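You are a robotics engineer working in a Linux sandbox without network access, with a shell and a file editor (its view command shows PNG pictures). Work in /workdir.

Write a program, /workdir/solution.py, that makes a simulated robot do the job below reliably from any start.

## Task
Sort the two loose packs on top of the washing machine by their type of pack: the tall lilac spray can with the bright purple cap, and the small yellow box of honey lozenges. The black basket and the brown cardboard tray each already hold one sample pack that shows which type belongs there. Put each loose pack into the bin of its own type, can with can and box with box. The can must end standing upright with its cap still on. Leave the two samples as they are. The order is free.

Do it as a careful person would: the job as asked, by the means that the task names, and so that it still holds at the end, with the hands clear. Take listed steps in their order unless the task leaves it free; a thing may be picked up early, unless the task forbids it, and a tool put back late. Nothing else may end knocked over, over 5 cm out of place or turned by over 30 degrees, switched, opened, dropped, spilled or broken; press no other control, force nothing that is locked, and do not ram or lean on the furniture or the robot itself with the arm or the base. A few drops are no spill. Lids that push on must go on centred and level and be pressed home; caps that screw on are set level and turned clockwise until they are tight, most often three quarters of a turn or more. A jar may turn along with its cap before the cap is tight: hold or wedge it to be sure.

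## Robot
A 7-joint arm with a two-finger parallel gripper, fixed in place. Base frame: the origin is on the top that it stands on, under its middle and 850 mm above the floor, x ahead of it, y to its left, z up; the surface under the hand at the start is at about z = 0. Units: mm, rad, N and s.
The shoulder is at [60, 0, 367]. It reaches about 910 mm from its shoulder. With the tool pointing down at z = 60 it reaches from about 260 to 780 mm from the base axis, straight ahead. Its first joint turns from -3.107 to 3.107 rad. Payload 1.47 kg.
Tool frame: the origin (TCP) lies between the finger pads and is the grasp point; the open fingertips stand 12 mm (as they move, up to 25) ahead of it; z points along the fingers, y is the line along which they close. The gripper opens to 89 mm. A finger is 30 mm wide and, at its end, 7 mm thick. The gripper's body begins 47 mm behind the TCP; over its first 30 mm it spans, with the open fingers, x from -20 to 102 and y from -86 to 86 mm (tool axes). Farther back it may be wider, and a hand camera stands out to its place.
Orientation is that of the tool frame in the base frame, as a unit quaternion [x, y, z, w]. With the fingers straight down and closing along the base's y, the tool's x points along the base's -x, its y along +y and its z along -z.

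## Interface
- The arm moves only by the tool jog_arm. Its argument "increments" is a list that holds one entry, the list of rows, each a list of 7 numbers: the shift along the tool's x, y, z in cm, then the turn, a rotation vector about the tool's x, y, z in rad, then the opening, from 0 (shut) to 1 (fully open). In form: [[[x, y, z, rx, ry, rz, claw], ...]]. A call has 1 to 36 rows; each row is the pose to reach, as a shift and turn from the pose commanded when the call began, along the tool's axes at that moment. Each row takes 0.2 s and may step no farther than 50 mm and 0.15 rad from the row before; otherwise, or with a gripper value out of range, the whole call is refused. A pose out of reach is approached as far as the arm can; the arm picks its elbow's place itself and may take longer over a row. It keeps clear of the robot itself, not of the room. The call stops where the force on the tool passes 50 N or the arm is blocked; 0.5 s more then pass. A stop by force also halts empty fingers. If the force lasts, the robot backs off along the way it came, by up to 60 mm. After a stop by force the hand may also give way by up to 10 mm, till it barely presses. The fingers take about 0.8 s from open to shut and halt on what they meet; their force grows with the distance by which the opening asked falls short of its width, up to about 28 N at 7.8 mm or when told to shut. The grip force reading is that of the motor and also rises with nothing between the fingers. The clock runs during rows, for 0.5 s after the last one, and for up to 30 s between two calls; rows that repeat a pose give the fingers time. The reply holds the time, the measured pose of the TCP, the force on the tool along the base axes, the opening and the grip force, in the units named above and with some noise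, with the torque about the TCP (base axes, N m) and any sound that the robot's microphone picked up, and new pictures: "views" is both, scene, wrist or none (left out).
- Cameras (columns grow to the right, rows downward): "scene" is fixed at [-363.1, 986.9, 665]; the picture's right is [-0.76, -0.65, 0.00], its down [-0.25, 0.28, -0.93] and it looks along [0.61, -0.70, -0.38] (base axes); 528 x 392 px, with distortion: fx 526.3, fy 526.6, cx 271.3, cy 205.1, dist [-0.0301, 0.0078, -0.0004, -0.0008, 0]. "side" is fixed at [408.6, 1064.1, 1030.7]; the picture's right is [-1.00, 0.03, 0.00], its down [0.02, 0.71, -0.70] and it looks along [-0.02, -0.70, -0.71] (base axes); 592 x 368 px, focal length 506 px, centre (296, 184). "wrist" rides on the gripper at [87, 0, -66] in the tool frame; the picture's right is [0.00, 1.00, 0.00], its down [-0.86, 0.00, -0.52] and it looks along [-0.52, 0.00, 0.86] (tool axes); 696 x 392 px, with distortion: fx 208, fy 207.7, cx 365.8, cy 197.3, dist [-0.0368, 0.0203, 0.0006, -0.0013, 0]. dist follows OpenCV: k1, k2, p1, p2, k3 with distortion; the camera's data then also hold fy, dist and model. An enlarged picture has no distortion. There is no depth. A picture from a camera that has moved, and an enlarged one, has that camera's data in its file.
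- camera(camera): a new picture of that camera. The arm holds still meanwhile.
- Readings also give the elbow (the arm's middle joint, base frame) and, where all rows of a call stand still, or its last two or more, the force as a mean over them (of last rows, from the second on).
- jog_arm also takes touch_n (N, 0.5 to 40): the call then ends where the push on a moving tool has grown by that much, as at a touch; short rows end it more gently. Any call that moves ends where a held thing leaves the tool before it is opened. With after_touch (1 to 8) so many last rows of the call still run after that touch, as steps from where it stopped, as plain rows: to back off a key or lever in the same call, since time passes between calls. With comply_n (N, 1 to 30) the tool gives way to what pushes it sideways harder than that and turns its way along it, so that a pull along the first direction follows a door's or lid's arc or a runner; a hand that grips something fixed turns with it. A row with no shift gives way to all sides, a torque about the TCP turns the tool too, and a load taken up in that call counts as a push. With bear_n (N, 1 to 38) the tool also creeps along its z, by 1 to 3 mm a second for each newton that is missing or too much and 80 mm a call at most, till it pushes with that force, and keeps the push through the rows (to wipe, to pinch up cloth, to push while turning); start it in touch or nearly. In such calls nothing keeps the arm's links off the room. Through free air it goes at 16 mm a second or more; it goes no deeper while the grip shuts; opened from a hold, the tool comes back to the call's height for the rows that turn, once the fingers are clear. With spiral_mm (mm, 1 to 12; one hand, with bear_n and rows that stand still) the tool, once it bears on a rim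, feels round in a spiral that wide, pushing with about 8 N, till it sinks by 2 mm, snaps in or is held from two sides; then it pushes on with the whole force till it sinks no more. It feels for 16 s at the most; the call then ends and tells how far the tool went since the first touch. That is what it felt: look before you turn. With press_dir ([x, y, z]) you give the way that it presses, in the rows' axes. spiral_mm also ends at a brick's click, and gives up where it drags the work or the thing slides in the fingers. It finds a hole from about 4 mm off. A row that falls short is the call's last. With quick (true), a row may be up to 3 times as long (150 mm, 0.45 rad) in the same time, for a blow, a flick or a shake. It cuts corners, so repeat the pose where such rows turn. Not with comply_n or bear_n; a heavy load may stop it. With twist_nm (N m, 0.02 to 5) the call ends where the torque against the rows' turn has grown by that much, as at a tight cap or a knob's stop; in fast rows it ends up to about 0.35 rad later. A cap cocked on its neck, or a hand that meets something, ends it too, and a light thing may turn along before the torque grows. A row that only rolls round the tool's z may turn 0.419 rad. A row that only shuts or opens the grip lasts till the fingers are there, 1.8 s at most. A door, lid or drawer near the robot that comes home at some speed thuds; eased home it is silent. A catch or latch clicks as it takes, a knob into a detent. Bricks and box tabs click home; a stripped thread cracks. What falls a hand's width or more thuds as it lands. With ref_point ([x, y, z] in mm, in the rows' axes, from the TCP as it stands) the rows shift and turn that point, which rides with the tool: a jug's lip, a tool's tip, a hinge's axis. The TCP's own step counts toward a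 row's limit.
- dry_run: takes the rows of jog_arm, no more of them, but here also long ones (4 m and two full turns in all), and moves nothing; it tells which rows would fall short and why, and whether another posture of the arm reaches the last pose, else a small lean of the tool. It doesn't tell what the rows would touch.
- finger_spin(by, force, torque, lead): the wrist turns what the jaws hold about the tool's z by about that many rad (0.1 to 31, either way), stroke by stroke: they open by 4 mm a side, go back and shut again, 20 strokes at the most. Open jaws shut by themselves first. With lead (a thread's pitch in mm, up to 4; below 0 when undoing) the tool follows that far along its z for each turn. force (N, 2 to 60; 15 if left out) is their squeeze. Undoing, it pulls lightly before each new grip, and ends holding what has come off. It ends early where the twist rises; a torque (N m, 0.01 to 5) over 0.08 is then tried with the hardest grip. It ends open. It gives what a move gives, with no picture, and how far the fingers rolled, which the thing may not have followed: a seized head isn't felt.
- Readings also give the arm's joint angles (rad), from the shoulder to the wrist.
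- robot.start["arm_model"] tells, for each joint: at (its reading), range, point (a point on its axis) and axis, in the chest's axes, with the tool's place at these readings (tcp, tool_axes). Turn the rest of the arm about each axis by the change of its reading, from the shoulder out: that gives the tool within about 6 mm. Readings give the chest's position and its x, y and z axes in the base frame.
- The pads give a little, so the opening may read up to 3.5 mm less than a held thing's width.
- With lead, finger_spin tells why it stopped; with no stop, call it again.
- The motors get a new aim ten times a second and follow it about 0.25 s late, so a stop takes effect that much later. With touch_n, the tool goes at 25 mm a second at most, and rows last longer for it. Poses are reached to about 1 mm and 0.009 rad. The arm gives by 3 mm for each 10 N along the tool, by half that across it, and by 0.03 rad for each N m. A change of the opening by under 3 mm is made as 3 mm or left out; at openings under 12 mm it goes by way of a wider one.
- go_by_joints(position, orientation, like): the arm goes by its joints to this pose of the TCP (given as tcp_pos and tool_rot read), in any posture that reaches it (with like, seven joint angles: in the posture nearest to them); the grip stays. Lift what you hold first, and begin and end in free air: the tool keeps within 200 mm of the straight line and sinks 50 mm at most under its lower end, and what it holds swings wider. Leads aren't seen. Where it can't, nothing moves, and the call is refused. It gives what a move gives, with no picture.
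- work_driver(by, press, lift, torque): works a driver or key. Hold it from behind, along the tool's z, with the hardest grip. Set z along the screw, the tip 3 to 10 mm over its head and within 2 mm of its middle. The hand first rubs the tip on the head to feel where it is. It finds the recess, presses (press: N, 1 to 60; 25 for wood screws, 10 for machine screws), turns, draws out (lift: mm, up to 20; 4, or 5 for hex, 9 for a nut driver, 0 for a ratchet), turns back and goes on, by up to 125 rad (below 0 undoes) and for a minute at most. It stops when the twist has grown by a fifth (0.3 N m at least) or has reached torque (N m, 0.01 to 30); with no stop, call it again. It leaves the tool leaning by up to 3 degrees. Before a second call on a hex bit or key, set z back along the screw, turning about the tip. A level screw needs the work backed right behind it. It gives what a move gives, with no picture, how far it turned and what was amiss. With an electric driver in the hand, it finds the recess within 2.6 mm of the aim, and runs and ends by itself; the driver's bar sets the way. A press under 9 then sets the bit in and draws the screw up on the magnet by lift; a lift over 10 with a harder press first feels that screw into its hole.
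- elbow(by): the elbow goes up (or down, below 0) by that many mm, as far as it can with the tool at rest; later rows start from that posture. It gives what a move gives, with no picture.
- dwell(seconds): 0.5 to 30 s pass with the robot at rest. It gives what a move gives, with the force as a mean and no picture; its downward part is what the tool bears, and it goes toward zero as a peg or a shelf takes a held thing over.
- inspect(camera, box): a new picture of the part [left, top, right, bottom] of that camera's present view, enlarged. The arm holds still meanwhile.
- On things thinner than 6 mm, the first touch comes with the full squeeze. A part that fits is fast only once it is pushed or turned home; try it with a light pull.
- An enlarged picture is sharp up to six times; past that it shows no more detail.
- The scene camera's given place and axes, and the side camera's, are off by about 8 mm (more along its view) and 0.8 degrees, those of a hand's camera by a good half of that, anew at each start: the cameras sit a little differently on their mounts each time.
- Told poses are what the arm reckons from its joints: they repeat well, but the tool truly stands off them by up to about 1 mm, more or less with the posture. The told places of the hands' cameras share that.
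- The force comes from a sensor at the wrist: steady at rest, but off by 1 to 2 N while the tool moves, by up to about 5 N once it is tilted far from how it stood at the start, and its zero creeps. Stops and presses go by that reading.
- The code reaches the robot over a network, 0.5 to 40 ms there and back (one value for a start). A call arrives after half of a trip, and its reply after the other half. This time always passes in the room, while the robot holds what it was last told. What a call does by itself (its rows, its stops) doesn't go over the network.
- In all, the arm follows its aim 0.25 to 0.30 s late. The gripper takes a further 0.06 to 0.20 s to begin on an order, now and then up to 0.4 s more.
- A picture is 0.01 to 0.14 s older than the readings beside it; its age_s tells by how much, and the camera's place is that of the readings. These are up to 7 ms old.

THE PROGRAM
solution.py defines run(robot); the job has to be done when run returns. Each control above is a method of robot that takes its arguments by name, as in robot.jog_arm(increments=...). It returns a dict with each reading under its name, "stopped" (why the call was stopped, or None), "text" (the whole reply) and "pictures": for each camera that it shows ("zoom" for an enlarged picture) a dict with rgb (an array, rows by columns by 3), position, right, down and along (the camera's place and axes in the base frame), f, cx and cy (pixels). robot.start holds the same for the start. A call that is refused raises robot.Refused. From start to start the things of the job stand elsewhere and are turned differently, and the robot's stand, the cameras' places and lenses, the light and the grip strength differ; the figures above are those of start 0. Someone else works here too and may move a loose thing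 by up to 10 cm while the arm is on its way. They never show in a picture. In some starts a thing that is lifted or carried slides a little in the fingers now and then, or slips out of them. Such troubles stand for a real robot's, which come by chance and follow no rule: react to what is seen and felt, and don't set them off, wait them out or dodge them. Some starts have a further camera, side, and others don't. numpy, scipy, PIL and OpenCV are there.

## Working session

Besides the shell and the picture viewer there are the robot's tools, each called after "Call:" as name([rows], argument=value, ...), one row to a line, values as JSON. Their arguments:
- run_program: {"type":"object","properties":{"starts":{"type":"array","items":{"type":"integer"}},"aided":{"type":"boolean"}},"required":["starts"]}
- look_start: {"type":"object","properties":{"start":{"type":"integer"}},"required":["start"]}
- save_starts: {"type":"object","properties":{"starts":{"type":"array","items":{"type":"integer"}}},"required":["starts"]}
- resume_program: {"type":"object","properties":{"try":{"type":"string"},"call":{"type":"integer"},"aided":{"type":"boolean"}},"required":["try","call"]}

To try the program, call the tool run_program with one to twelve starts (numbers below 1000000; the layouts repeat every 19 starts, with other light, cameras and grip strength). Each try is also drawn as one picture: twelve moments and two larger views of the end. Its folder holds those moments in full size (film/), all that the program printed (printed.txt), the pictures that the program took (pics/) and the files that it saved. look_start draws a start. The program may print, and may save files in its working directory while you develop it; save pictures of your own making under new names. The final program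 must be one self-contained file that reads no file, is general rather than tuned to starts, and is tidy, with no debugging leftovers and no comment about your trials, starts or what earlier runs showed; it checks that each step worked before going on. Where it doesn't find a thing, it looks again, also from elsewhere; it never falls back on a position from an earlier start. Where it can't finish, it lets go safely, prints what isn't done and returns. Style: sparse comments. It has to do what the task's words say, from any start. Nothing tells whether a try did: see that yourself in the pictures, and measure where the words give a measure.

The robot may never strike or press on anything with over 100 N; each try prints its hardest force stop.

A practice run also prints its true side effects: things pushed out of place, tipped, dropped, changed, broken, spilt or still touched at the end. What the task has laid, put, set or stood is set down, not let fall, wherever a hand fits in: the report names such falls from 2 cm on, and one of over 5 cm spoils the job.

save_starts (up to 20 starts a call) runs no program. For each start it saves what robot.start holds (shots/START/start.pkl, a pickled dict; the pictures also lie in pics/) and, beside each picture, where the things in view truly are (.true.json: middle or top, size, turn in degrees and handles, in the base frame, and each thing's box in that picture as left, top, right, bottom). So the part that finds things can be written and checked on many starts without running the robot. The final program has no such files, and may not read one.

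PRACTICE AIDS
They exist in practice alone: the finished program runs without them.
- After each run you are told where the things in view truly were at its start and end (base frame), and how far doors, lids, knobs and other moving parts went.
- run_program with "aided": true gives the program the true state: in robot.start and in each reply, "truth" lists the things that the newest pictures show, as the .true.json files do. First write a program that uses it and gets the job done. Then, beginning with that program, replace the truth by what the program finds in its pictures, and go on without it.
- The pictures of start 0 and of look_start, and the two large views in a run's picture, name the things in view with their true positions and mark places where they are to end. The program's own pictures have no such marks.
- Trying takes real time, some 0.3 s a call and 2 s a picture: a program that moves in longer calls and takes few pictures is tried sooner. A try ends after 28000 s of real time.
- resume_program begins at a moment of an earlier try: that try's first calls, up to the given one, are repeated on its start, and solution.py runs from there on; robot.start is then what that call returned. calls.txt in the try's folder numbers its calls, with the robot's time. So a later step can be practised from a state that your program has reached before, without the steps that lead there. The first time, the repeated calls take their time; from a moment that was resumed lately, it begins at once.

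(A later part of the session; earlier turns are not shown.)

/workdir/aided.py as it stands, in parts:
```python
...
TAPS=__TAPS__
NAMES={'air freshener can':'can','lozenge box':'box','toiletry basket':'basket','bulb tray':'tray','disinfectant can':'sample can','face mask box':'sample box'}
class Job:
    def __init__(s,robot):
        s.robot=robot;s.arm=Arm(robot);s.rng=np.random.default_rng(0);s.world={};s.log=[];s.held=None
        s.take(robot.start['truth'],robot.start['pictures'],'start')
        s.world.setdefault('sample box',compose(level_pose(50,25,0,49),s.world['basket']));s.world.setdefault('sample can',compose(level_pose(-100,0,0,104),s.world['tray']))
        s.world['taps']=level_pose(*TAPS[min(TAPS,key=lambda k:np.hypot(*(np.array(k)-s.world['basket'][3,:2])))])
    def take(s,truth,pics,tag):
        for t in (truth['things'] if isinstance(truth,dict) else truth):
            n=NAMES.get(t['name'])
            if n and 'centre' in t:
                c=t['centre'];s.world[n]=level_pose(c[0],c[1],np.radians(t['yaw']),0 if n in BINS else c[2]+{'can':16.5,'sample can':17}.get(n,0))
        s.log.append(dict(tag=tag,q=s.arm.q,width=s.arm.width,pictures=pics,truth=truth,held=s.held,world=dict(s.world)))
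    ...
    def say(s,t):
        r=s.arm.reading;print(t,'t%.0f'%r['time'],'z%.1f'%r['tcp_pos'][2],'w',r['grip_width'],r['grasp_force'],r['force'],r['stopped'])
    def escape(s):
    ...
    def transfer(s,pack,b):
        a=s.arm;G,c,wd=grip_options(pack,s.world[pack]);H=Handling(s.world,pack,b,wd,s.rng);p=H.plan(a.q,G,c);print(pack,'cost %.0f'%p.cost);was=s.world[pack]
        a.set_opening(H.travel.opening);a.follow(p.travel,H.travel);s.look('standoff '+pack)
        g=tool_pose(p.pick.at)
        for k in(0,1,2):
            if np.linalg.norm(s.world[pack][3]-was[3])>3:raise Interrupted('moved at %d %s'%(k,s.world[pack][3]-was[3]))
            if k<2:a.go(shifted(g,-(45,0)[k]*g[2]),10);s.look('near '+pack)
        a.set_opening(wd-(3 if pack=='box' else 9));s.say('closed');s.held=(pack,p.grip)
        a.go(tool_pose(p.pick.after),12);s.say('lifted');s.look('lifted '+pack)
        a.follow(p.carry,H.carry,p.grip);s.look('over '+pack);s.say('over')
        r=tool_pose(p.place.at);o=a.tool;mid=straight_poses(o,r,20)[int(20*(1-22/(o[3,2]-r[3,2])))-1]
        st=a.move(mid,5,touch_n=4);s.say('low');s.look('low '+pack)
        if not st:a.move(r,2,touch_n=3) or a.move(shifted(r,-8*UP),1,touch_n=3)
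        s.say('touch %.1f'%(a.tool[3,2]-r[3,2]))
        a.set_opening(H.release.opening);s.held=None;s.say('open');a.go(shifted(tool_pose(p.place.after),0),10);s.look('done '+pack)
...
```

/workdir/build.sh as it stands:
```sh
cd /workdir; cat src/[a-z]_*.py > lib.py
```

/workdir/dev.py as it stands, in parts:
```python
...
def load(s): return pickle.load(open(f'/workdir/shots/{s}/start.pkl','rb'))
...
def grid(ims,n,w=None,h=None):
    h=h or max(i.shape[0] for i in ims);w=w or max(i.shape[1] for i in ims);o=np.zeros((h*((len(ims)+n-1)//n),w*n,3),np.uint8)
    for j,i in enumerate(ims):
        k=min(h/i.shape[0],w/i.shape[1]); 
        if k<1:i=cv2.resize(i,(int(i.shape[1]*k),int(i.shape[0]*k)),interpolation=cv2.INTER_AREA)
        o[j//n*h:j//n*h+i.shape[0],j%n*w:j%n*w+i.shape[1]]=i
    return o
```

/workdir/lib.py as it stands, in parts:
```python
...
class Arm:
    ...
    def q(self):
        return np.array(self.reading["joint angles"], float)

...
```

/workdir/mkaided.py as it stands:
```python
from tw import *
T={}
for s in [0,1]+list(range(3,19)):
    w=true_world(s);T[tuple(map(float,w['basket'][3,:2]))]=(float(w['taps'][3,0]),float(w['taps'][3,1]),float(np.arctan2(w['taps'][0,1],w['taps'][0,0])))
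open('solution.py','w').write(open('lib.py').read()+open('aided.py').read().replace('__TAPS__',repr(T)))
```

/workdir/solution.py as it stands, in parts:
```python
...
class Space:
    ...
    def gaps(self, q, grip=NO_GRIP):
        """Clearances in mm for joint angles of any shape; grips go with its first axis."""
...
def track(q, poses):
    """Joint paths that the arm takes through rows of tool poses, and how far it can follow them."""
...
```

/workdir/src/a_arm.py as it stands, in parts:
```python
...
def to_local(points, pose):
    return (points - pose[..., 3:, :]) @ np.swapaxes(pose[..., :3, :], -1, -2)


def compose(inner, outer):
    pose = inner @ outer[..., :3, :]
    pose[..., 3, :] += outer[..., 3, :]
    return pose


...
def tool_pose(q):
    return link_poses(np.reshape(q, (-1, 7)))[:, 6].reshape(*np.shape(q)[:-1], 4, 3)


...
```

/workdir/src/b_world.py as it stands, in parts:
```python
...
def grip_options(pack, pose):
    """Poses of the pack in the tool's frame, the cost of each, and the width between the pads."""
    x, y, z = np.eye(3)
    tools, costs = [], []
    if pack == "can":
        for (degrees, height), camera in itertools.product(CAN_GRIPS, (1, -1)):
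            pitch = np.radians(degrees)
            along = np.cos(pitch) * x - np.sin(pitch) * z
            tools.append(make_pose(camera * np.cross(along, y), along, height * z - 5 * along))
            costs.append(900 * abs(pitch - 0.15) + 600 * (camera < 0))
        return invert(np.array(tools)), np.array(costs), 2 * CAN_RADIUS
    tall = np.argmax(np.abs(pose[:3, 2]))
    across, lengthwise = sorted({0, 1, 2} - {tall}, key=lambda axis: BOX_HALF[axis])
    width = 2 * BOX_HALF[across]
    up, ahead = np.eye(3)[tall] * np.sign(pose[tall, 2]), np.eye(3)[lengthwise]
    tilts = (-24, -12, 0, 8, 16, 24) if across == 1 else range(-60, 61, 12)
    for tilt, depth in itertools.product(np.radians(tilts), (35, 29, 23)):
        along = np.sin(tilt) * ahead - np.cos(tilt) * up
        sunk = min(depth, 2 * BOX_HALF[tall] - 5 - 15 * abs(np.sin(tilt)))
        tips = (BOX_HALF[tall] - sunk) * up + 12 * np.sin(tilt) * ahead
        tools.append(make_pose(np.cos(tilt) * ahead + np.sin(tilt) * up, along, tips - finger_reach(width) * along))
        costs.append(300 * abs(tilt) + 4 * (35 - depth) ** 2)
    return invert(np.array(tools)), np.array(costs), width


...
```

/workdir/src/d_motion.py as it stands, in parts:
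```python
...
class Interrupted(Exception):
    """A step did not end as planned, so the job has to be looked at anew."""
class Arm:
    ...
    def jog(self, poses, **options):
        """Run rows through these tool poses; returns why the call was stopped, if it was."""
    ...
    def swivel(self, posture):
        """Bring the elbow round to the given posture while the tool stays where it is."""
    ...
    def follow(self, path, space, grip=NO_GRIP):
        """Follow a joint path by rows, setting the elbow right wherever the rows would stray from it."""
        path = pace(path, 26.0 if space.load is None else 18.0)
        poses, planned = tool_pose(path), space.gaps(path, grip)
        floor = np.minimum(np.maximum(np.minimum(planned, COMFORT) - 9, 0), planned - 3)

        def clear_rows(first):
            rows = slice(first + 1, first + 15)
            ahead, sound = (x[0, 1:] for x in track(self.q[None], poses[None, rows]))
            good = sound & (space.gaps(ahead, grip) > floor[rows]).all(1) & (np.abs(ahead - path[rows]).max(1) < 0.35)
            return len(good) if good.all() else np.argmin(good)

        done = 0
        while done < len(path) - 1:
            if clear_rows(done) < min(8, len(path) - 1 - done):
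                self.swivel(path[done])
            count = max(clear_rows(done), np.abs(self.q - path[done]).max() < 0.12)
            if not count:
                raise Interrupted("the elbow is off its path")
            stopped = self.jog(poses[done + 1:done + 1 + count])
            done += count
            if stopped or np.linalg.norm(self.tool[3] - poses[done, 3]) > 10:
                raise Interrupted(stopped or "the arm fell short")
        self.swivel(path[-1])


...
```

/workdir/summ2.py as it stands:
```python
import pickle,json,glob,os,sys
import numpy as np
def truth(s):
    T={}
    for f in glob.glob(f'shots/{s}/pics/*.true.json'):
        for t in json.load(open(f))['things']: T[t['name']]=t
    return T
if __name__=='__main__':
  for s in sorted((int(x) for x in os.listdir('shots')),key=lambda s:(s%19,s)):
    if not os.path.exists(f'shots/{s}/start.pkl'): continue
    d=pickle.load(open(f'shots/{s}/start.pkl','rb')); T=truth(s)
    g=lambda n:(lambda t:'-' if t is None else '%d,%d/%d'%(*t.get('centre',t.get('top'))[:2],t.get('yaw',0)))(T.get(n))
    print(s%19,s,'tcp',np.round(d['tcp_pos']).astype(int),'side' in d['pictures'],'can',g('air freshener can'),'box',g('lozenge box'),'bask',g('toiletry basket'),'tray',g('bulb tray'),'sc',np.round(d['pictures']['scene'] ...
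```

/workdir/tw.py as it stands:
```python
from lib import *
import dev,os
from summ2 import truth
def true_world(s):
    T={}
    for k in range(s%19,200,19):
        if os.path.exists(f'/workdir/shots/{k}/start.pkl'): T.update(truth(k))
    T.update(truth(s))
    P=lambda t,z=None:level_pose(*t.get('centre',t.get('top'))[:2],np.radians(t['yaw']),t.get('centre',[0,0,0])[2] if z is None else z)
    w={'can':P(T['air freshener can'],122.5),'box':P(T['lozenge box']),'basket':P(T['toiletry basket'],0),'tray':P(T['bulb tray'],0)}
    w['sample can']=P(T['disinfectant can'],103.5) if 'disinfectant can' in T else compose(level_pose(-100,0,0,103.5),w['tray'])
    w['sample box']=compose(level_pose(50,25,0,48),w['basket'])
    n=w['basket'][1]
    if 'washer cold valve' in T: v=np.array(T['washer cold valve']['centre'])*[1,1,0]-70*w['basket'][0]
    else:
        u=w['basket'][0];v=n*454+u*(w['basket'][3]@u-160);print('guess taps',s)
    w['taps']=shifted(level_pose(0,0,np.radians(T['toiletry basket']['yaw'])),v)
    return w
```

View /workdir/runs/008_start1/film.png

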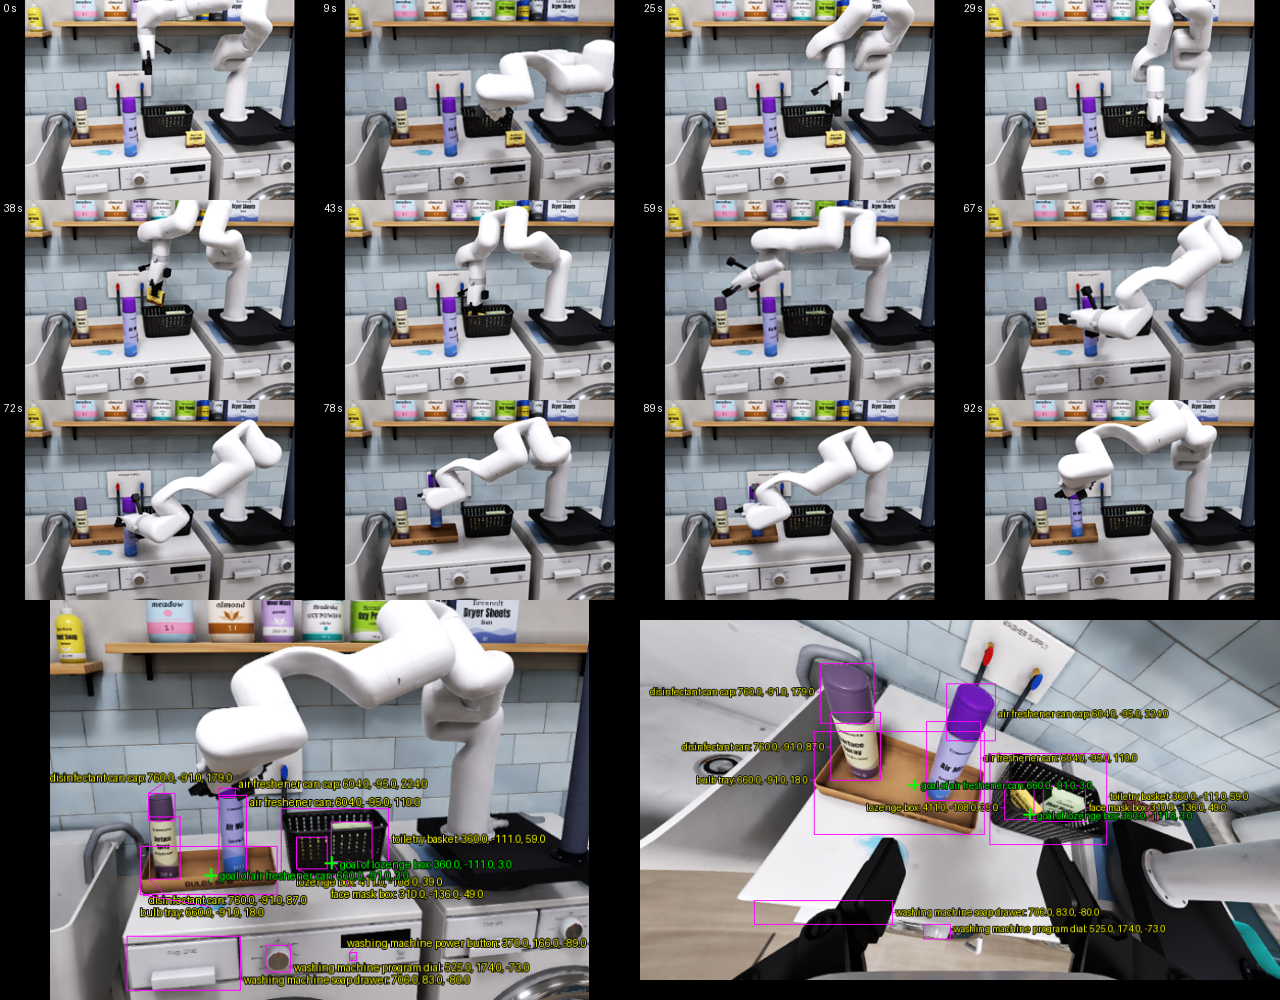

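```bash
cd /workdir && cat > lv.py <<'E'
import pickle,sys,dev,cv2,numpy as np,glob
L=pickle.load(open(glob.glob(f'runs/{sys.argv[1]}*')[0]+'/log.pkl','rb'));cam=sys.argv[2];ims=[]
for i,e in enumerate(L):
    if len(sys.argv)>3 and str(i) not in sys.argv[3:]:continue
    im=e['pictures'][cam]['rgb'][...,::-1].copy();cv2.putText(im,f"{i} {e['tag']}",(5,25),0,.9,(0,0,255),2);ims.append(im)
cv2.imwrite('m1.png',dev.grid(ims,4,420,237) if len(ims)>6 else dev.grid(ims,2))
E
python lv.py 008 wrist; cat runs/008_start1/calls.txt | cut -c1-110 | sed -n 50,66p
```

```text
50 59.3 s jog_arm
51 60.2 s go_by_joints
52 60.2 s camera
53 60.2 s camera
54 60.2 s camera
55 63.4 s jog_arm
56 66.8 s jog_arm
57 68.2 s jog_arm
58 69.0 s go_by_joints
59 69.0 s camera
60 69.1 s camera
61 69.1 s camera
62 70.7 s jog_arm
63 70.7 s camera
64 70.7 s camera
65 70.8 s camera
66 72.3 s jog_arm
```

View /workdir/m1.png

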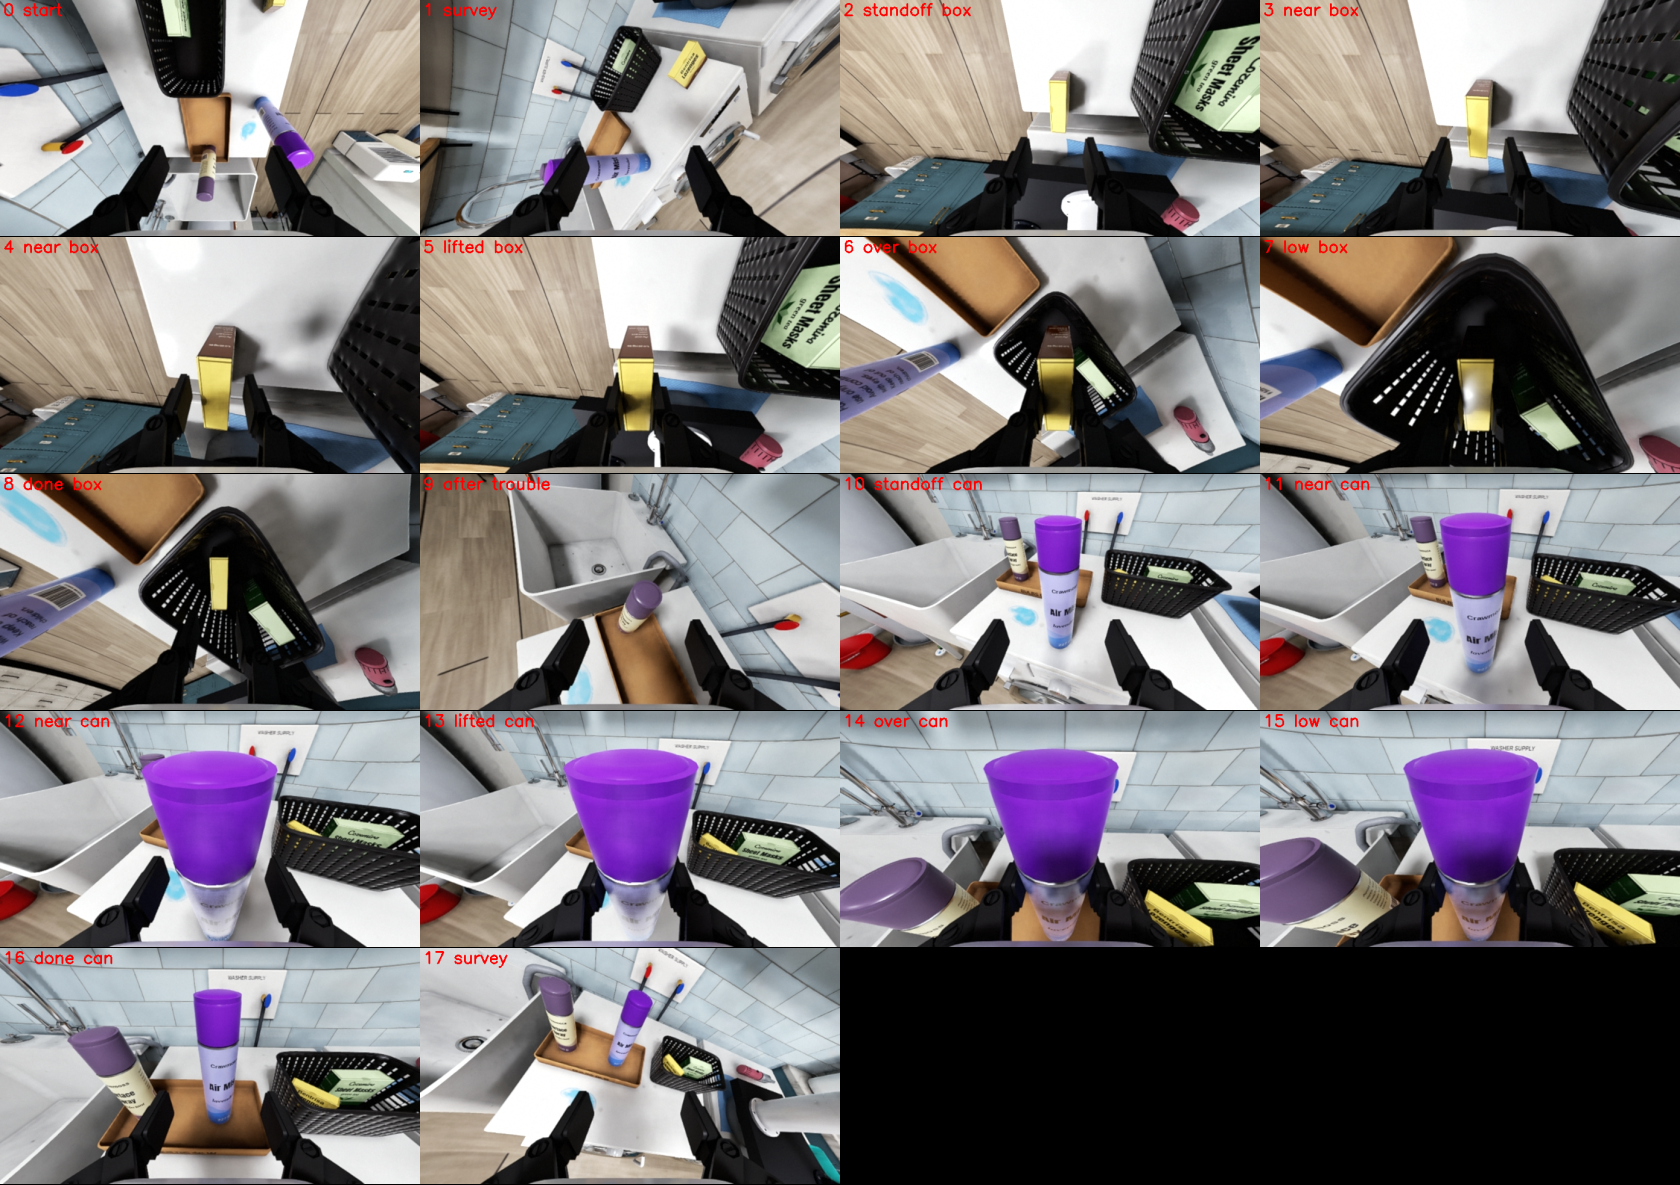

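```bash
cd /workdir && python - <<'E'
s=open('aided.py').read()
s=s.replace("class Job:","""_sw=Arm.swivel
def _swivel(a,posture):
    q0=a.q;_sw(a,posture);d=np.abs(a.q-posture).max()
    if d>.13:print('  swivel left %.2f of %.2f'%(d,np.abs(q0-posture).max()),q0.round(2),posture.round(2),a.q.round(2))
Arm.swivel=_swivel
class Job:""")
s=s.replace("r=s.arm.reading;print(t,'t%.0f'%r['time'],'z%.1f'%r['tcp_pos'][2],'w',r['grip_width'],r['grasp_force'],r['force'],r['stopped'])","r=s.arm.reading;print(t,'w',r['grip_width'],r['grasp_force'],'fz',r['force'][2],(r['stopped'] or '')[:17],end='|')")
open('aided.py','w').write(s)
E
python mkaided.py
```

```text
guess taps 14
```

Call:
run_program(starts=[0,8,11,16,10,13], aided=true)

```text
start 0: the program crashed; ended at 0 s after 0 calls; force stops 0; side effects: none; picture: runs/009_start0/film.png
truly, at the start (base frame, mm): lozenge box middle [233.0, 153.0, 35.0], turned 32.0 degrees; air freshener can middle [497.0, 288.0, 106.0], turned 24.0 degrees; bulb tray top [711.0, 222.0, 3.0], turned -135.0 degrees; air freshener can cap middle [497.0, 288.0, 220.0], turned 24.0 degrees; washing machine program dial middle [283.0, 459.0, -73.0], turned to 0.0 degrees (shut 0.0, open 315.0); washing machine power button middle [179.0, 344.0, -89.0], slid to -0.0 (shut 0.0, open 2.0); washing machine start button middle [105.0, 270.0, -89.0], slid to -0.0 (shut 0.0, open 2.0); toiletry basket middle [513.0, -4.0, 59.0], turned -135.0 degrees
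truly, at the end (base frame, mm): lozenge box middle [233.0, 153.0, 35.0], turned 32.0 degrees; air freshener can middle [497.0, 288.0, 106.0], turned 24.0 degrees; bulb tray top [711.0, 222.0, 3.0], turned -135.0 degrees; air freshener can cap middle [497.0, 288.0, 220.0], turned 24.0 degrees; washing machine program dial middle [283.0, 459.0, -73.0], turned to 0.0 degrees (shut 0.0, open 315.0); washing machine power button middle [179.0, 344.0, -89.0], slid to -0.0 (shut 0.0, open 2.0); washing machine start button middle [105.0, 270.0, -89.0], slid to -0.0 (shut 0.0, open 2.0); toiletry basket middle [513.0, -4.0, 59.0], turned -135.0 degrees
truly, parts that move: washing machine program dial turns from 0 (shut) to 315 (open) degrees: 0 at the start, 0 to 0 on the way, 0 at the end; washing machine power button slides from 0 (shut) to 2 (open) mm: -0 at the start, -0 to -0 on the way, -0 at the end; washing machine start button slides from 0 (shut) to 2 (open) mm: -0 at the start, -0 to -0 on the way, -0 at the end
Traceback (most recent call last):
  File "solution.py", line 827, in run
    j=Job(robot)
  File "solution.py", line 780, in __init__
    s.world.setdefault('sample box',compose(level_pose(50,25,0,49),s.world['basket']));s.world.setdefault('sample can',compose(level_pose(-100,0,0,104),s.world['tray']))
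                                                                                                                                                        ~~~~~~~^^^^^^^^
KeyError: 'tray'

start 8: the program ran to its end; ended at 93 s after 90 calls; force stops 0; side effects: none; picture: runs/009_start8/film.png
truly, at the start (base frame, mm): lozenge box middle [159.0, -256.0, 35.0], turned 101.0 degrees; air freshener can middle [69.0, -201.0, 106.0], turned 127.0 degrees; bulb tray top [327.0, -40.0, 3.0], turned -90.0 degrees; disinfectant can cap middle [327.0, 61.0, 179.0], turned -91.0 degrees; disinfectant can middle [327.0, 61.0, 87.0], turned -91.0 degrees; washer hot valve middle [454.0, -110.0, 170.0], turned to 90.0 degrees (shut 0.0, open 90.0); bulb tray middle [327.0, -40.0, 18.0], turned -90.0 degrees; washer cold valve middle [454.0, -250.0, 170.0], turned to 90.0 degrees (shut 0.0, open 90.0); air freshener can cap middle [69.0, -201.0, 220.0], turned 127.0 degrees; toiletry basket middle [347.0, -340.0, 59.0], turned -90.0 degrees; fabric softener bottle middle [334.0, 26.0, 653.0], turned -92.0 degrees; fabric softener bottle middle [337.0, -118.0, 653.0], turned -88.0 degrees; face mask box middle [372.0, -390.0, 49.0], turned -90.0 degrees
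truly, at the end (base frame, mm): lozenge box middle [340.0, -283.0, 39.0], turned 134.0 degrees; air freshener can middle [324.0, -68.0, 110.0], turned 115.0 degrees; toiletry basket middle [347.0, -340.0, 59.0], turned -90.0 degrees; air freshener can cap middle [324.0, -68.0, 224.0], turned 115.0 degrees; face mask box middle [372.0, -390.0, 49.0], turned -90.0 degrees; washer cold valve middle [454.0, -250.0, 170.0], turned to 90.0 degrees (shut 0.0, open 90.0); washer hot valve middle [454.0, -110.0, 170.0], turned to 90.0 degrees (shut 0.0, open 90.0); bulb tray middle [327.0, -40.0, 18.0], turned -90.0 degrees; disinfectant can cap middle [327.0, 61.0, 179.0], turned -91.0 degrees; washing machine program dial middle [-124.0, -175.0, -73.0], turned to 0.0 degrees (shut 0.0, open 315.0); disinfectant can middle [327.0, 61.0, 87.0], turned -91.0 degrees; stain powder tub middle [352.0, -346.0, 586.0], turned -91.0 degrees; handkerchief middle [122.0, -671.0, 1.0], its own corners [[-13.0, -547.0, 1.0], [-29.0, -768.0, 1.0], [250.0, -789.0, 1.0], [266.0, -569.0, 1.0]], 100% lying open; washing machine soap drawer middle [-33.0, 6.0, -80.0], slid to 0.0 (shut 0.0, open 200.0)
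truly, parts that move: washer hot valve turns from 0 (shut) to 90 (open) degrees: 90 at the start, 90 to 90 on the way, 90 at the end; washer cold valve turns from 0 (shut) to 90 (open) degrees: 90 at the start, 90 to 90 on the way, 90 at the end; washing machine program dial turns from 0 (shut) to 315 (open) degrees: 0 at the start, 0 to 0 on the way, 0 at the end; washing machine soap drawer slides from 0 (shut) to 200 (open) mm: 0 at the start, 0 to 0 on the way, 0 at the end
escape [  17. -113.    0.]
box cost 3845
closed w 23.6 6.6 fz 0.0 |lifted w 23.6 6.7 fz -0.7 |over w 23.6 6.5 fz -0.6 |low w 23.6 6.5 fz -0.6 |touch 5.4 w 23.6 6.3 fz 0.2 stopped in row 15|open w 35.3 0.1 fz 0.0 |escape [-125.  -34.   30.]
can cost 1173
closed w 53.2 21.5 fz -0.9 |lifted w 53.2 21.8 fz -4.5 |over w 53.2 21.7 fz -4.1 |low w 53.2 21.2 fz -3.7 |touch 3.7 w 53.2 21.7 fz -0.1 stopped in row 11|open w 81.7 0.1 fz -0.6 |

start 11: the program crashed; ended at 0 s after 0 calls; force stops 0; side effects: none; picture: runs/009_start11/film.png
truly, at the start (base frame, mm): lozenge box middle [190.0, 159.0, 35.0], turned -43.0 degrees; black basket top [366.0, 144.0, 3.0], turned -135.0 degrees; air freshener can middle [310.0, 380.0, 106.0], turned 129.0 degrees; bulb tray top [563.0, 370.0, 3.0], turned -135.0 degrees; air freshener can cap middle [310.0, 380.0, 220.0], turned 129.0 degrees; toiletry basket middle [366.0, 144.0, 59.0], turned -135.0 degrees; washing machine power button middle [179.0, 344.0, -89.0], slid to -0.0 (shut 0.0, open 2.0); face mask box middle [348.0, 91.0, 49.0], turned -135.0 degrees; washing machine program dial middle [283.0, 459.0, -73.0], turned to 0.0 degrees (shut 0.0, open 315.0); washing machine start button middle [105.0, 270.0, -89.0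], slid to -0.0 (shut 0.0, open 2.0)
truly, at the end (base frame, mm): lozenge box middle [190.0, 159.0, 35.0], turned -43.0 degrees; black basket top [366.0, 144.0, 3.0], turned -135.0 degrees; air freshener can middle [310.0, 380.0, 106.0], turned 129.0 degrees; bulb tray top [563.0, 370.0, 3.0], turned -135.0 degrees; air freshener can cap middle [310.0, 380.0, 220.0], turned 129.0 degrees; toiletry basket middle [366.0, 144.0, 59.0], turned -135.0 degrees; washing machine power button middle [179.0, 344.0, -89.0], slid to -0.0 (shut 0.0, open 2.0); face mask box middle [348.0, 91.0, 49.0], turned -135.0 degrees; washing machine program dial middle [283.0, 459.0, -73.0], turned to 0.0 degrees (shut 0.0, open 315.0); washing machine start button middle [105.0, 270.0, -89.0], slid to -0.0 (shut 0.0, open 2.0)
truly, parts that move: washing machine power button slides from 0 (shut) to 2 (open) mm: -0 at the start, -0 to -0 on the way, -0 at the end; washing machine program dial turns from 0 (shut) to 315 (open) degrees: 0 at the start, 0 to 0 on the way, 0 at the end; washing machine start button slides from 0 (shut) to 2 (open) mm: -0 at the start, -0 to -0 on the way, -0 at the end
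Traceback (most recent call last):
  File "solution.py", line 827, in run
    j=Job(robot)
  File "solution.py", line 780, in __init__
    s.world.setdefault('sample box',compose(level_pose(50,25,0,49),s.world['basket']));s.world.setdefault('sample can',compose(level_pose(-100,0,0,104),s.world['tray']))
                                                                                                                                                        ~~~~~~~^^^^^^^^
KeyError: 'tray'

start 16: the program crashed; ended at 0 s after 0 calls; force stops 0; side effects: none; picture: runs/009_start16/film.png
truly, at the start (base frame, mm): lozenge box middle [298.0, 262.0, 35.0], turned -133.0 degrees; black basket top [364.0, 145.0, 3.0], turned -135.0 degrees; air freshener can middle [335.0, 358.0, 106.0], turned -115.0 degrees; bulb tray top [562.0, 371.0, 3.0], turned -135.0 degrees; stain powder tub middle [500.0, 2.0, 586.0], turned -136.0 degrees; stain powder tub middle [413.0, -87.0, 586.0], turned -133.0 degrees; face mask box middle [346.0, 92.0, 49.0], turned -135.0 degrees; stain stick middle [320.0, -132.0, 580.0], turned -143.0 degrees; toiletry basket middle [364.0, 145.0, 59.0], turned -135.0 degrees; air freshener can cap middle [335.0, 358.0, 220.0], turned -115.0 degrees; stain stick middle [354.0, -164.0, 580.0], turned -140.0 degrees; wool wash bottle middle [567.0, 95.0, 623.0], turned -134.0 degrees; washer cold valve middle [639.0, -3.0, 170.0], turned to 90.0 degrees (shut 0.0, open 90.0); stain stick middle [387.0, -199.0, 580.0], turned -143.0 degrees; spray starch can middle [280.0, -185.0, 624.0], turned -137.0 degrees; spray starch can middle [333.0, -235.0, 624.0], turned -128.0 degrees
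truly, at the end (base frame, mm): lozenge box middle [298.0, 262.0, 35.0], turned -133.0 degrees; black basket top [364.0, 145.0, 3.0], turned -135.0 degrees; air freshener can middle [335.0, 358.0, 106.0], turned -115.0 degrees; bulb tray top [562.0, 371.0, 3.0], turned -135.0 degrees; stain powder tub middle [500.0, 2.0, 586.0], turned -136.0 degrees; stain powder tub middle [413.0, -87.0, 586.0], turned -133.0 degrees; face mask box middle [346.0, 92.0, 49.0], turned -135.0 degrees; stain stick middle [320.0, -132.0, 580.0], turned -143.0 degrees; toiletry basket middle [364.0, 145.0, 59.0], turned -135.0 degrees; air freshener can cap middle [335.0, 358.0, 220.0], turned -115.0 degrees; stain stick middle [354.0, -164.0, 580.0], turned -140.0 degrees; wool wash bottle middle [567.0, 95.0, 623.0], turned -134.0 degrees; washer cold valve middle [639.0, -3.0, 170.0], turned to 90.0 degrees (shut 0.0, open 90.0); stain stick middle [387.0, -199.0, 580.0], turned -143.0 degrees; spray starch can middle [280.0, -185.0, 624.0], turned -137.0 degrees; spray starch can middle [333.0, -235.0, 624.0], turned -128.0 degrees
truly, parts that move: washer cold valve turns from 0 (shut) to 90 (open) degrees: 90 at the start, 90 to 90 on the way, 90 at the end
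Traceback (most recent call last):
  File "solution.py", line 827, in run
    j=Job(robot)
  File "solution.py", line 780, in __init__
    s.world.setdefault('sample box',compose(level_pose(50,25,0,49),s.world['basket']));s.world.setdefault('sample can',compose(level_pose(-100,0,0,104),s.world['tray']))
                                                                                                                                                        ~~~~~~~^^^^^^^^
KeyError: 'tray'

start 10: the program ran to its end; ended at 93 s after 94 calls; force stops 0; side effects: none; picture: runs/009_start10/film.png
truly, at the start (base frame, mm): lozenge box middle [322.0, -257.0, 35.0], turned -177.0 degrees; black basket top [419.0, -61.0, 3.0], turned -45.0 degrees; air freshener can middle [81.0, -198.0, 106.0], turned -36.0 degrees; bulb tray top [186.0, 155.0, 3.0], turned -47.0 degrees; toiletry basket middle [419.0, -61.0, 59.0], turned -45.0 degrees; washer cold valve middle [498.0, 145.0, 170.0], turned to 90.0 degrees (shut 0.0, open 90.0); face mask box middle [472.0, -79.0, 49.0], turned -45.0 degrees; washer hot valve middle [399.0, 244.0, 170.0], turned to 90.0 degrees (shut 0.0, open 90.0); air freshener can cap middle [81.0, -198.0, 220.0], turned -36.0 degrees; bulb tray middle [186.0, 155.0, 18.0], turned -47.0 degrees; disinfectant can cap middle [128.0, 263.0, 179.0], turned -32.0 degrees; disinfectant can middle [128.0, 263.0, 87.0], turned -32.0 degrees
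truly, at the end (base frame, mm): lozenge box middle [382.0, -29.0, 39.0], turned -85.0 degrees; black basket top [419.0, -61.0, 3.0], turned -45.0 degrees; air freshener can middle [231.0, 101.0, 110.0], turned -138.0 degrees; bulb tray top [186.0, 155.0, 3.0], turned -47.0 degrees; face mask box middle [472.0, -79.0, 49.0], turned -45.0 degrees; toiletry basket middle [419.0, -61.0, 59.0], turned -45.0 degrees; air freshener can cap middle [231.0, 101.0, 224.0], turned -138.0 degrees; washer cold valve middle [498.0, 145.0, 170.0], turned to 90.0 degrees (shut 0.0, open 90.0); handkerchief middle [561.0, -388.0, 1.0], its own corners [[378.0, -396.0, 1.0], [523.0, -563.0, 1.0], [735.0, -381.0, 1.0], [590.0, -214.0, 1.0]], 100% lying open; washer hot valve middle [399.0, 244.0, 170.0], turned to 90.0 degrees (shut 0.0, open 90.0); bulb tray middle [186.0, 155.0, 18.0], turned -47.0 degrees
truly, parts that move: washer cold valve turns from 0 (shut) to 90 (open) degrees: 90 at the start, 90 to 90 on the way, 90 at the end; washer hot valve turns from 0 (shut) to 90 (open) degrees: 90 at the start, 90 to 90 on the way, 90 at the end; washing machine program dial turns from 0 (shut) to 315 (open) degrees: 0 at the start, 0 to 0 on the way, 0 at the end; washing machine power button slides from 0 (shut) to 2 (open) mm: -0 at the start, -0 to -0 on the way, -0 at the end; washing machine start button slides from 0 (shut) to 2 (open) mm: -0 at the start, -0 to -0 on the way, -0 at the end; tumble dryer water tank slides from 0 (shut) to 200 (open) mm: 0 at the start, 0 to 0 on the way, 0 at the end; washing machine soap drawer slides from 0 (shut) to 200 (open) mm: 0 at the start, 0 to 0 on the way, 0 at the end
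escape [ -52. -141.    0.]
box cost 3027
  swivel left 0.29 of 0.29 [-1.35 -0.07  0.49  2.48  0.02  0.92  2.14] [-1.06 -0.06  0.2   2.49 -0.    0.92  2.16] [-1.35 -0.07  0.49  2.49  0.02  0.92  2.14]
  swivel left 0.33 of 0.33 [-1.32 -0.01  0.52  2.48 -0.05  0.84  2.27] [-1.   -0.01  0.19  2.49 -0.05  0.84  2.27] [-1.32 -0.01  0.52  2.48 -0.05  0.84  2.27]
!! Interrupted('the elbow is off its path')
at w 49.9 0.1 fz -0.1 |box cost 2895
closed w 23.5 10.3 fz 0.7 |lifted w 23.5 10.0 fz -0.6 |over w 23.5 10.3 fz -0.3 |low w 23.5 10.8 fz 0.0 |touch 10.7 w 23.5 10.3 fz 1.1 stopped in row 12|open w 35.2 0.0 fz 0.8 |escape [ 11. -98.  30.]
can cost 2031
closed w 53.7 28.0 fz -0.5 |lifted w 53.7 27.2 fz -4.1 |over w 53.7 27.5 fz -8.7 |low w 53.7 27.3 fz -8.8 |touch -0.1 w 53.7 27.9 fz -9.0 stopped in row 3:|open w 82.1 0.2 fz -5.5 |  swivel left 0.13 of 0.13 [-0.17  0.   -0.47  2.3   0.54  1.18 -0.8 ] [-0.04  0.   -0.6   2.3   0.54  1.19 -0.79] [-0.17  0.   -0.47  2.3   0.54  1.18 -0.8 ]

start 13: the program crashed; ended at 0 s after 0 calls; force stops 0; side effects: none; picture: runs/009_start13/film.png
truly, at the start (base frame, mm): lozenge box middle [91.0, -300.0, 35.0], turned 12.0 degrees; black basket top [376.0, -340.0, 3.0], turned -90.0 degrees; air freshener can middle [45.0, -207.0, 106.0], turned 86.0 degrees; bulb tray top [356.0, -40.0, 3.0], turned -90.0 degrees; air freshener can cap middle [45.0, -207.0, 220.0], turned 86.0 degrees; stain powder tub middle [352.0, -346.0, 586.0], turned -91.0 degrees; stain powder tub middle [353.0, -470.0, 586.0], turned -88.0 degrees; washer cold valve middle [454.0, -250.0, 170.0], turned to 90.0 degrees (shut 0.0, open 90.0); toiletry basket middle [376.0, -340.0, 59.0], turned -90.0 degrees; face mask box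 middle [401.0, -390.0, 49.0], turned -90.0 degrees; washer hot valve middle [454.0, -110.0, 170.0], turned to 90.0 degrees (shut 0.0, open 90.0)
truly, at the end (base frame, mm): lozenge box middle [91.0, -300.0, 35.0], turned 12.0 degrees; black basket top [376.0, -340.0, 3.0], turned -90.0 degrees; air freshener can middle [45.0, -207.0, 106.0], turned 86.0 degrees; bulb tray top [356.0, -40.0, 3.0], turned -90.0 degrees; air freshener can cap middle [45.0, -207.0, 220.0], turned 86.0 degrees; stain powder tub middle [352.0, -346.0, 586.0], turned -91.0 degrees; stain powder tub middle [353.0, -470.0, 586.0], turned -88.0 degrees; washer cold valve middle [454.0, -250.0, 170.0], turned to 90.0 degrees (shut 0.0, open 90.0); toiletry basket middle [376.0, -340.0, 59.0], turned -90.0 degrees; face mask box middle [401.0, -390.0, 49.0], turned -90.0 degrees; washer hot valve middle [454.0, -110.0, 170.0], turned to 90.0 degrees (shut 0.0, open 90.0)
truly, parts that move: washer cold valve turns from 0 (shut) to 90 (open) degrees: 90 at the start, 90 to 90 on the way, 90 at the end; washer hot valve turns from 0 (shut) to 90 (open) degrees: 90 at the start, 90 to 90 on the way, 90 at the end
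Traceback (most recent call last):
  File "solution.py", line 827, in run
    j=Job(robot)
  File "solution.py", line 780, in __init__
    s.world.setdefault('sample box',compose(level_pose(50,25,0,49),s.world['basket']));s.world.setdefault('sample can',compose(level_pose(-100,0,0,104),s.world['tray']))
                                                                                                                                                        ~~~~~~~^^^^^^^^
KeyError: 'tray'
```

```bash
cd /workdir && cat > lt.py <<'E'
import pickle,sys,glob
from tw import *
for d in sys.argv[1:]:
  L=pickle.load(open(glob.glob(f'runs/{d}')[0]+'/log.pkl','rb'))
  for e in L:
    if e['held']:
        pack,g=e['held'];T=tool_pose(e['q']);H=compose(g,T);n={'box':'lozenge box','can':'air freshener can'}[pack]
        t=[x for x in e['truth'] if x['name']==n]
        if t:
            t=t[0];c=np.array(t['centre'])+(16.5*H[2] if pack=='can' else 0)
            print(d,e['tag'],'err in tool',(to_local(c[None],T)[0]-g[3]).round(1),'tilt',t['tilt'],'exp %.0f'%np.degrees(np.arccos(H[2,2])),'foot',t['foot_top_z'])
E
python lt.py 009_start8 009_start10 008_start1; python lv.py 009_start10 wrist 6 7 8 9 10 14
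```

```text
009_start8 lifted box err in tool [ 1.1  1.  -0.4] tilt 1 exp 0 foot [60.0, 131.0]
009_start8 over box err in tool [ 0.9  0.6 -0.2] tilt 11 exp 11 foot [146.0, 221.0]
009_start8 low box err in tool [-0.1  0.7  5. ] tilt 2 exp 2 foot [28.0, 98.0]
009_start8 lifted can err in tool [0.4 0.6 1.2] tilt 0 exp 0 foot [60.0, 272.0]
009_start8 over can err in tool [-2.7  0.5  1.5] tilt 0 exp 0 foot [57.0, 270.0]
009_start8 low can err in tool [-2.7  0.5  1.4] tilt 0 exp 0 foot [23.0, 235.0]
009_start10 lifted box err in tool [0.5 2.1 0.8] tilt 0 exp 0 foot [44.0, 114.0]
009_start10 over box err in tool [-0.4  0.3  3.8] tilt 11 exp 11 foot [142.0, 218.0]
009_start10 low box err in tool [-1.3  0.8 10.7] tilt 2 exp 2 foot [21.0, 93.0]
009_start10 lifted can err in tool [-0.3 -0.1  1. ] tilt 0 exp 0 foot [46.0, 259.0]
009_start10 over can err in tool [-1.   1.9  2.5] tilt 0 exp 0 foot [60.0, 272.0]
009_start10 low can err in tool [-1.8  2.3  3. ] tilt 0 exp 0 foot [26.0, 239.0]
008_start1 lifted box err in tool [ 0.1 -0.1  0. ] tilt 7 exp 7 foot [101.0, 174.0]
008_start1 over box err in tool [ 0.4  0.4 -0.3] tilt 12 exp 12 foot [141.0, 227.0]
008_start1 low box err in tool [ 0.1  0.3 -0.7] tilt 2 exp 2 foot [32.0, 105.0]
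008_start1 lifted can err in tool [ 0.4 -0.7  0.4] tilt 0 exp 0 foot [44.0, 257.0]
008_start1 over can err in tool [ 0.1 -0.4  0.8] tilt 0 exp 0 foot [59.0, 271.0]
008_start1 low can err in tool [-0.3 -0.2  0.4] tilt 0 exp 0 foot [28.0, 240.0]
```

View /workdir/m1.png

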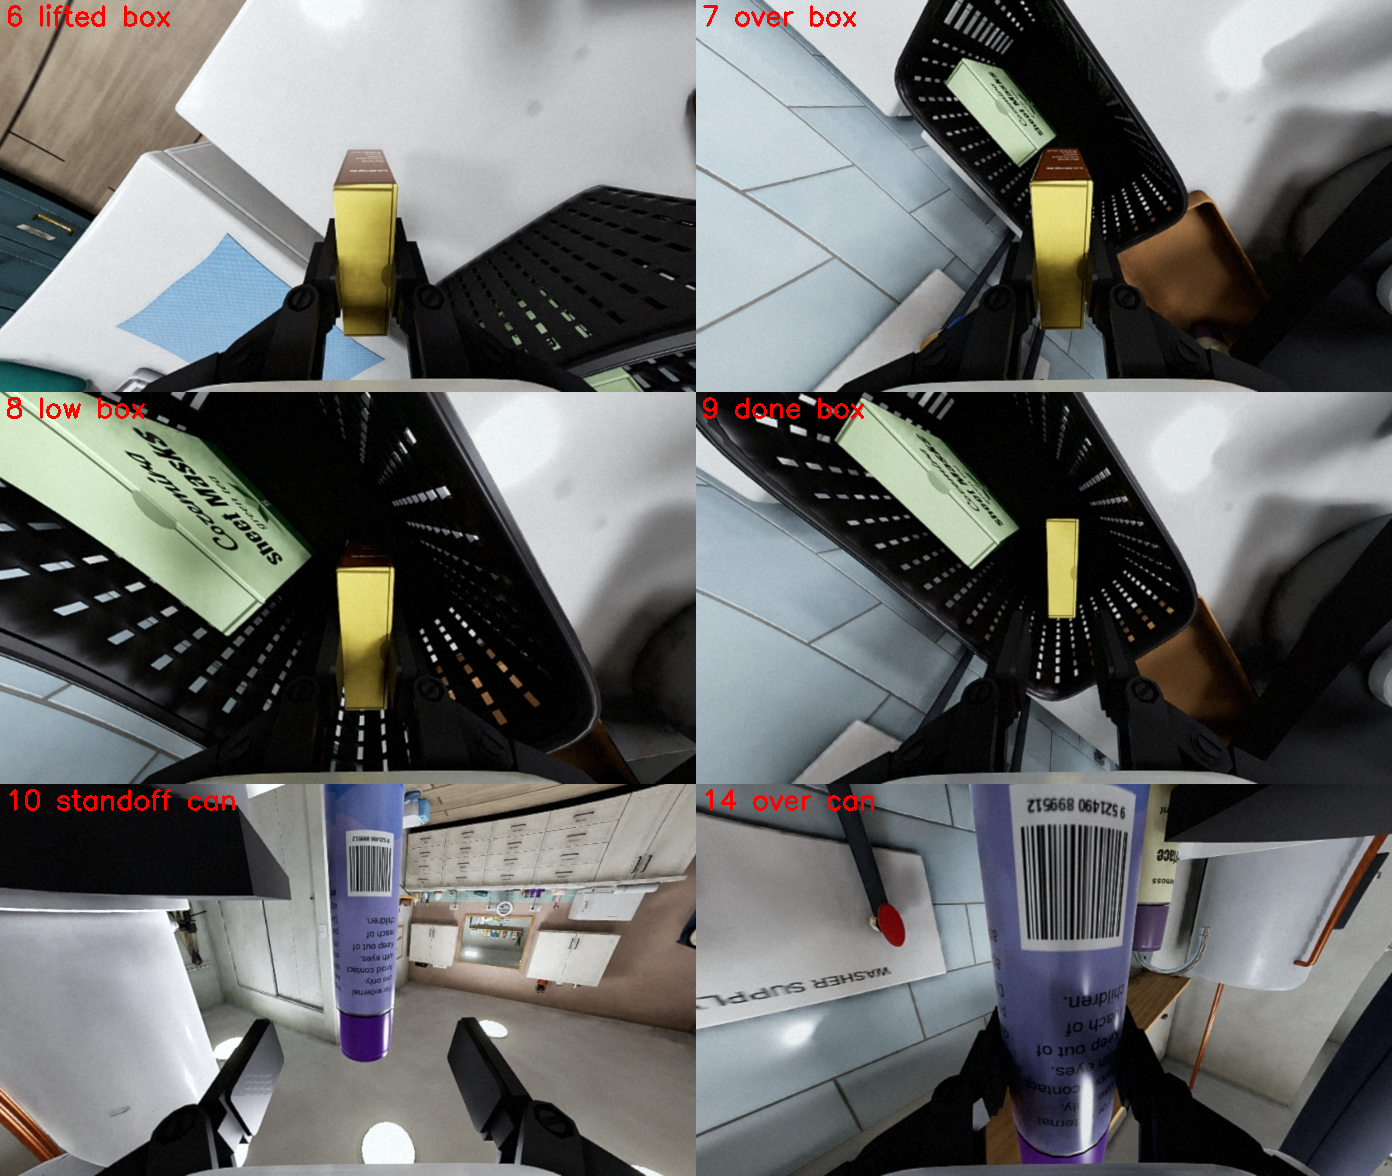

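```bash
cd /workdir && python - <<'E'
p='src/d_motion.py';s=open(p).read()
a=s.index("        def clear_rows(first):");b=s.index("            stopped = self.jog(poses[done + 1")
s=s[:a]+'''        def clear_rows(first):
            rows = slice(first + 1, first + 15)
            ahead, sound = (x[0, 1:] for x in track(self.q[None], poses[None, rows]))
            good = sound & (space.gaps(ahead, grip) > floor[rows]).all(1)
            good[3:] &= np.abs(ahead - path[rows]).max(1)[3:] < 0.35
            return len(good) if good.all() else np.argmin(good)

        done = 0
        while done < len(path) - 1:
            if clear_rows(done) < min(8, len(path) - 1 - done):
                self.swivel(path[done])
            count = max(clear_rows(done), int(np.abs(self.q - path[done]).max() < 0.12))
            if not count:
                raise Interrupted("the elbow is off its path")
'''+s[b:]
open(p,'w').write(s)
p='src/b_world.py';s=open(p).read()
s=s.replace("600 * (camera < 0)","1200 * (camera < 0)").replace("4 * (35 - depth) ** 2","7 * (35 - depth) ** 2")
open(p,'w').write(s)
s=open('aided.py').read()
a=s.index("        s.world.setdefault('sample box'");b=s.index("    def take")
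s=s[:a]+"""        k=min(TAPS,key=lambda k:np.hypot(*(np.array(k)-s.world['box'][3,:2])))
        for n,v in TAPS[k].items():s.world.setdefault(n,np.array(v))
        s.log[0]['world']=dict(s.world)
"""+s[b:]
s=s.replace("wd-(3 if","wd-(3.5 if")
open('aided.py','w').write(s)
s=open('mkaided.py').read()
a=s.index("    w=true_world(s)");b=s.index("open('solution.py'")
s=s[:a]+"    w=true_world(s);T[tuple(map(float,w['box'][3,:2]))]={k:v.round(5).tolist() for k,v in w.items()}\n"+s[b:]
open('mkaided.py','w').write(s)
E
sh build.sh; python mkaided.py
```

```text
guess taps 14
```

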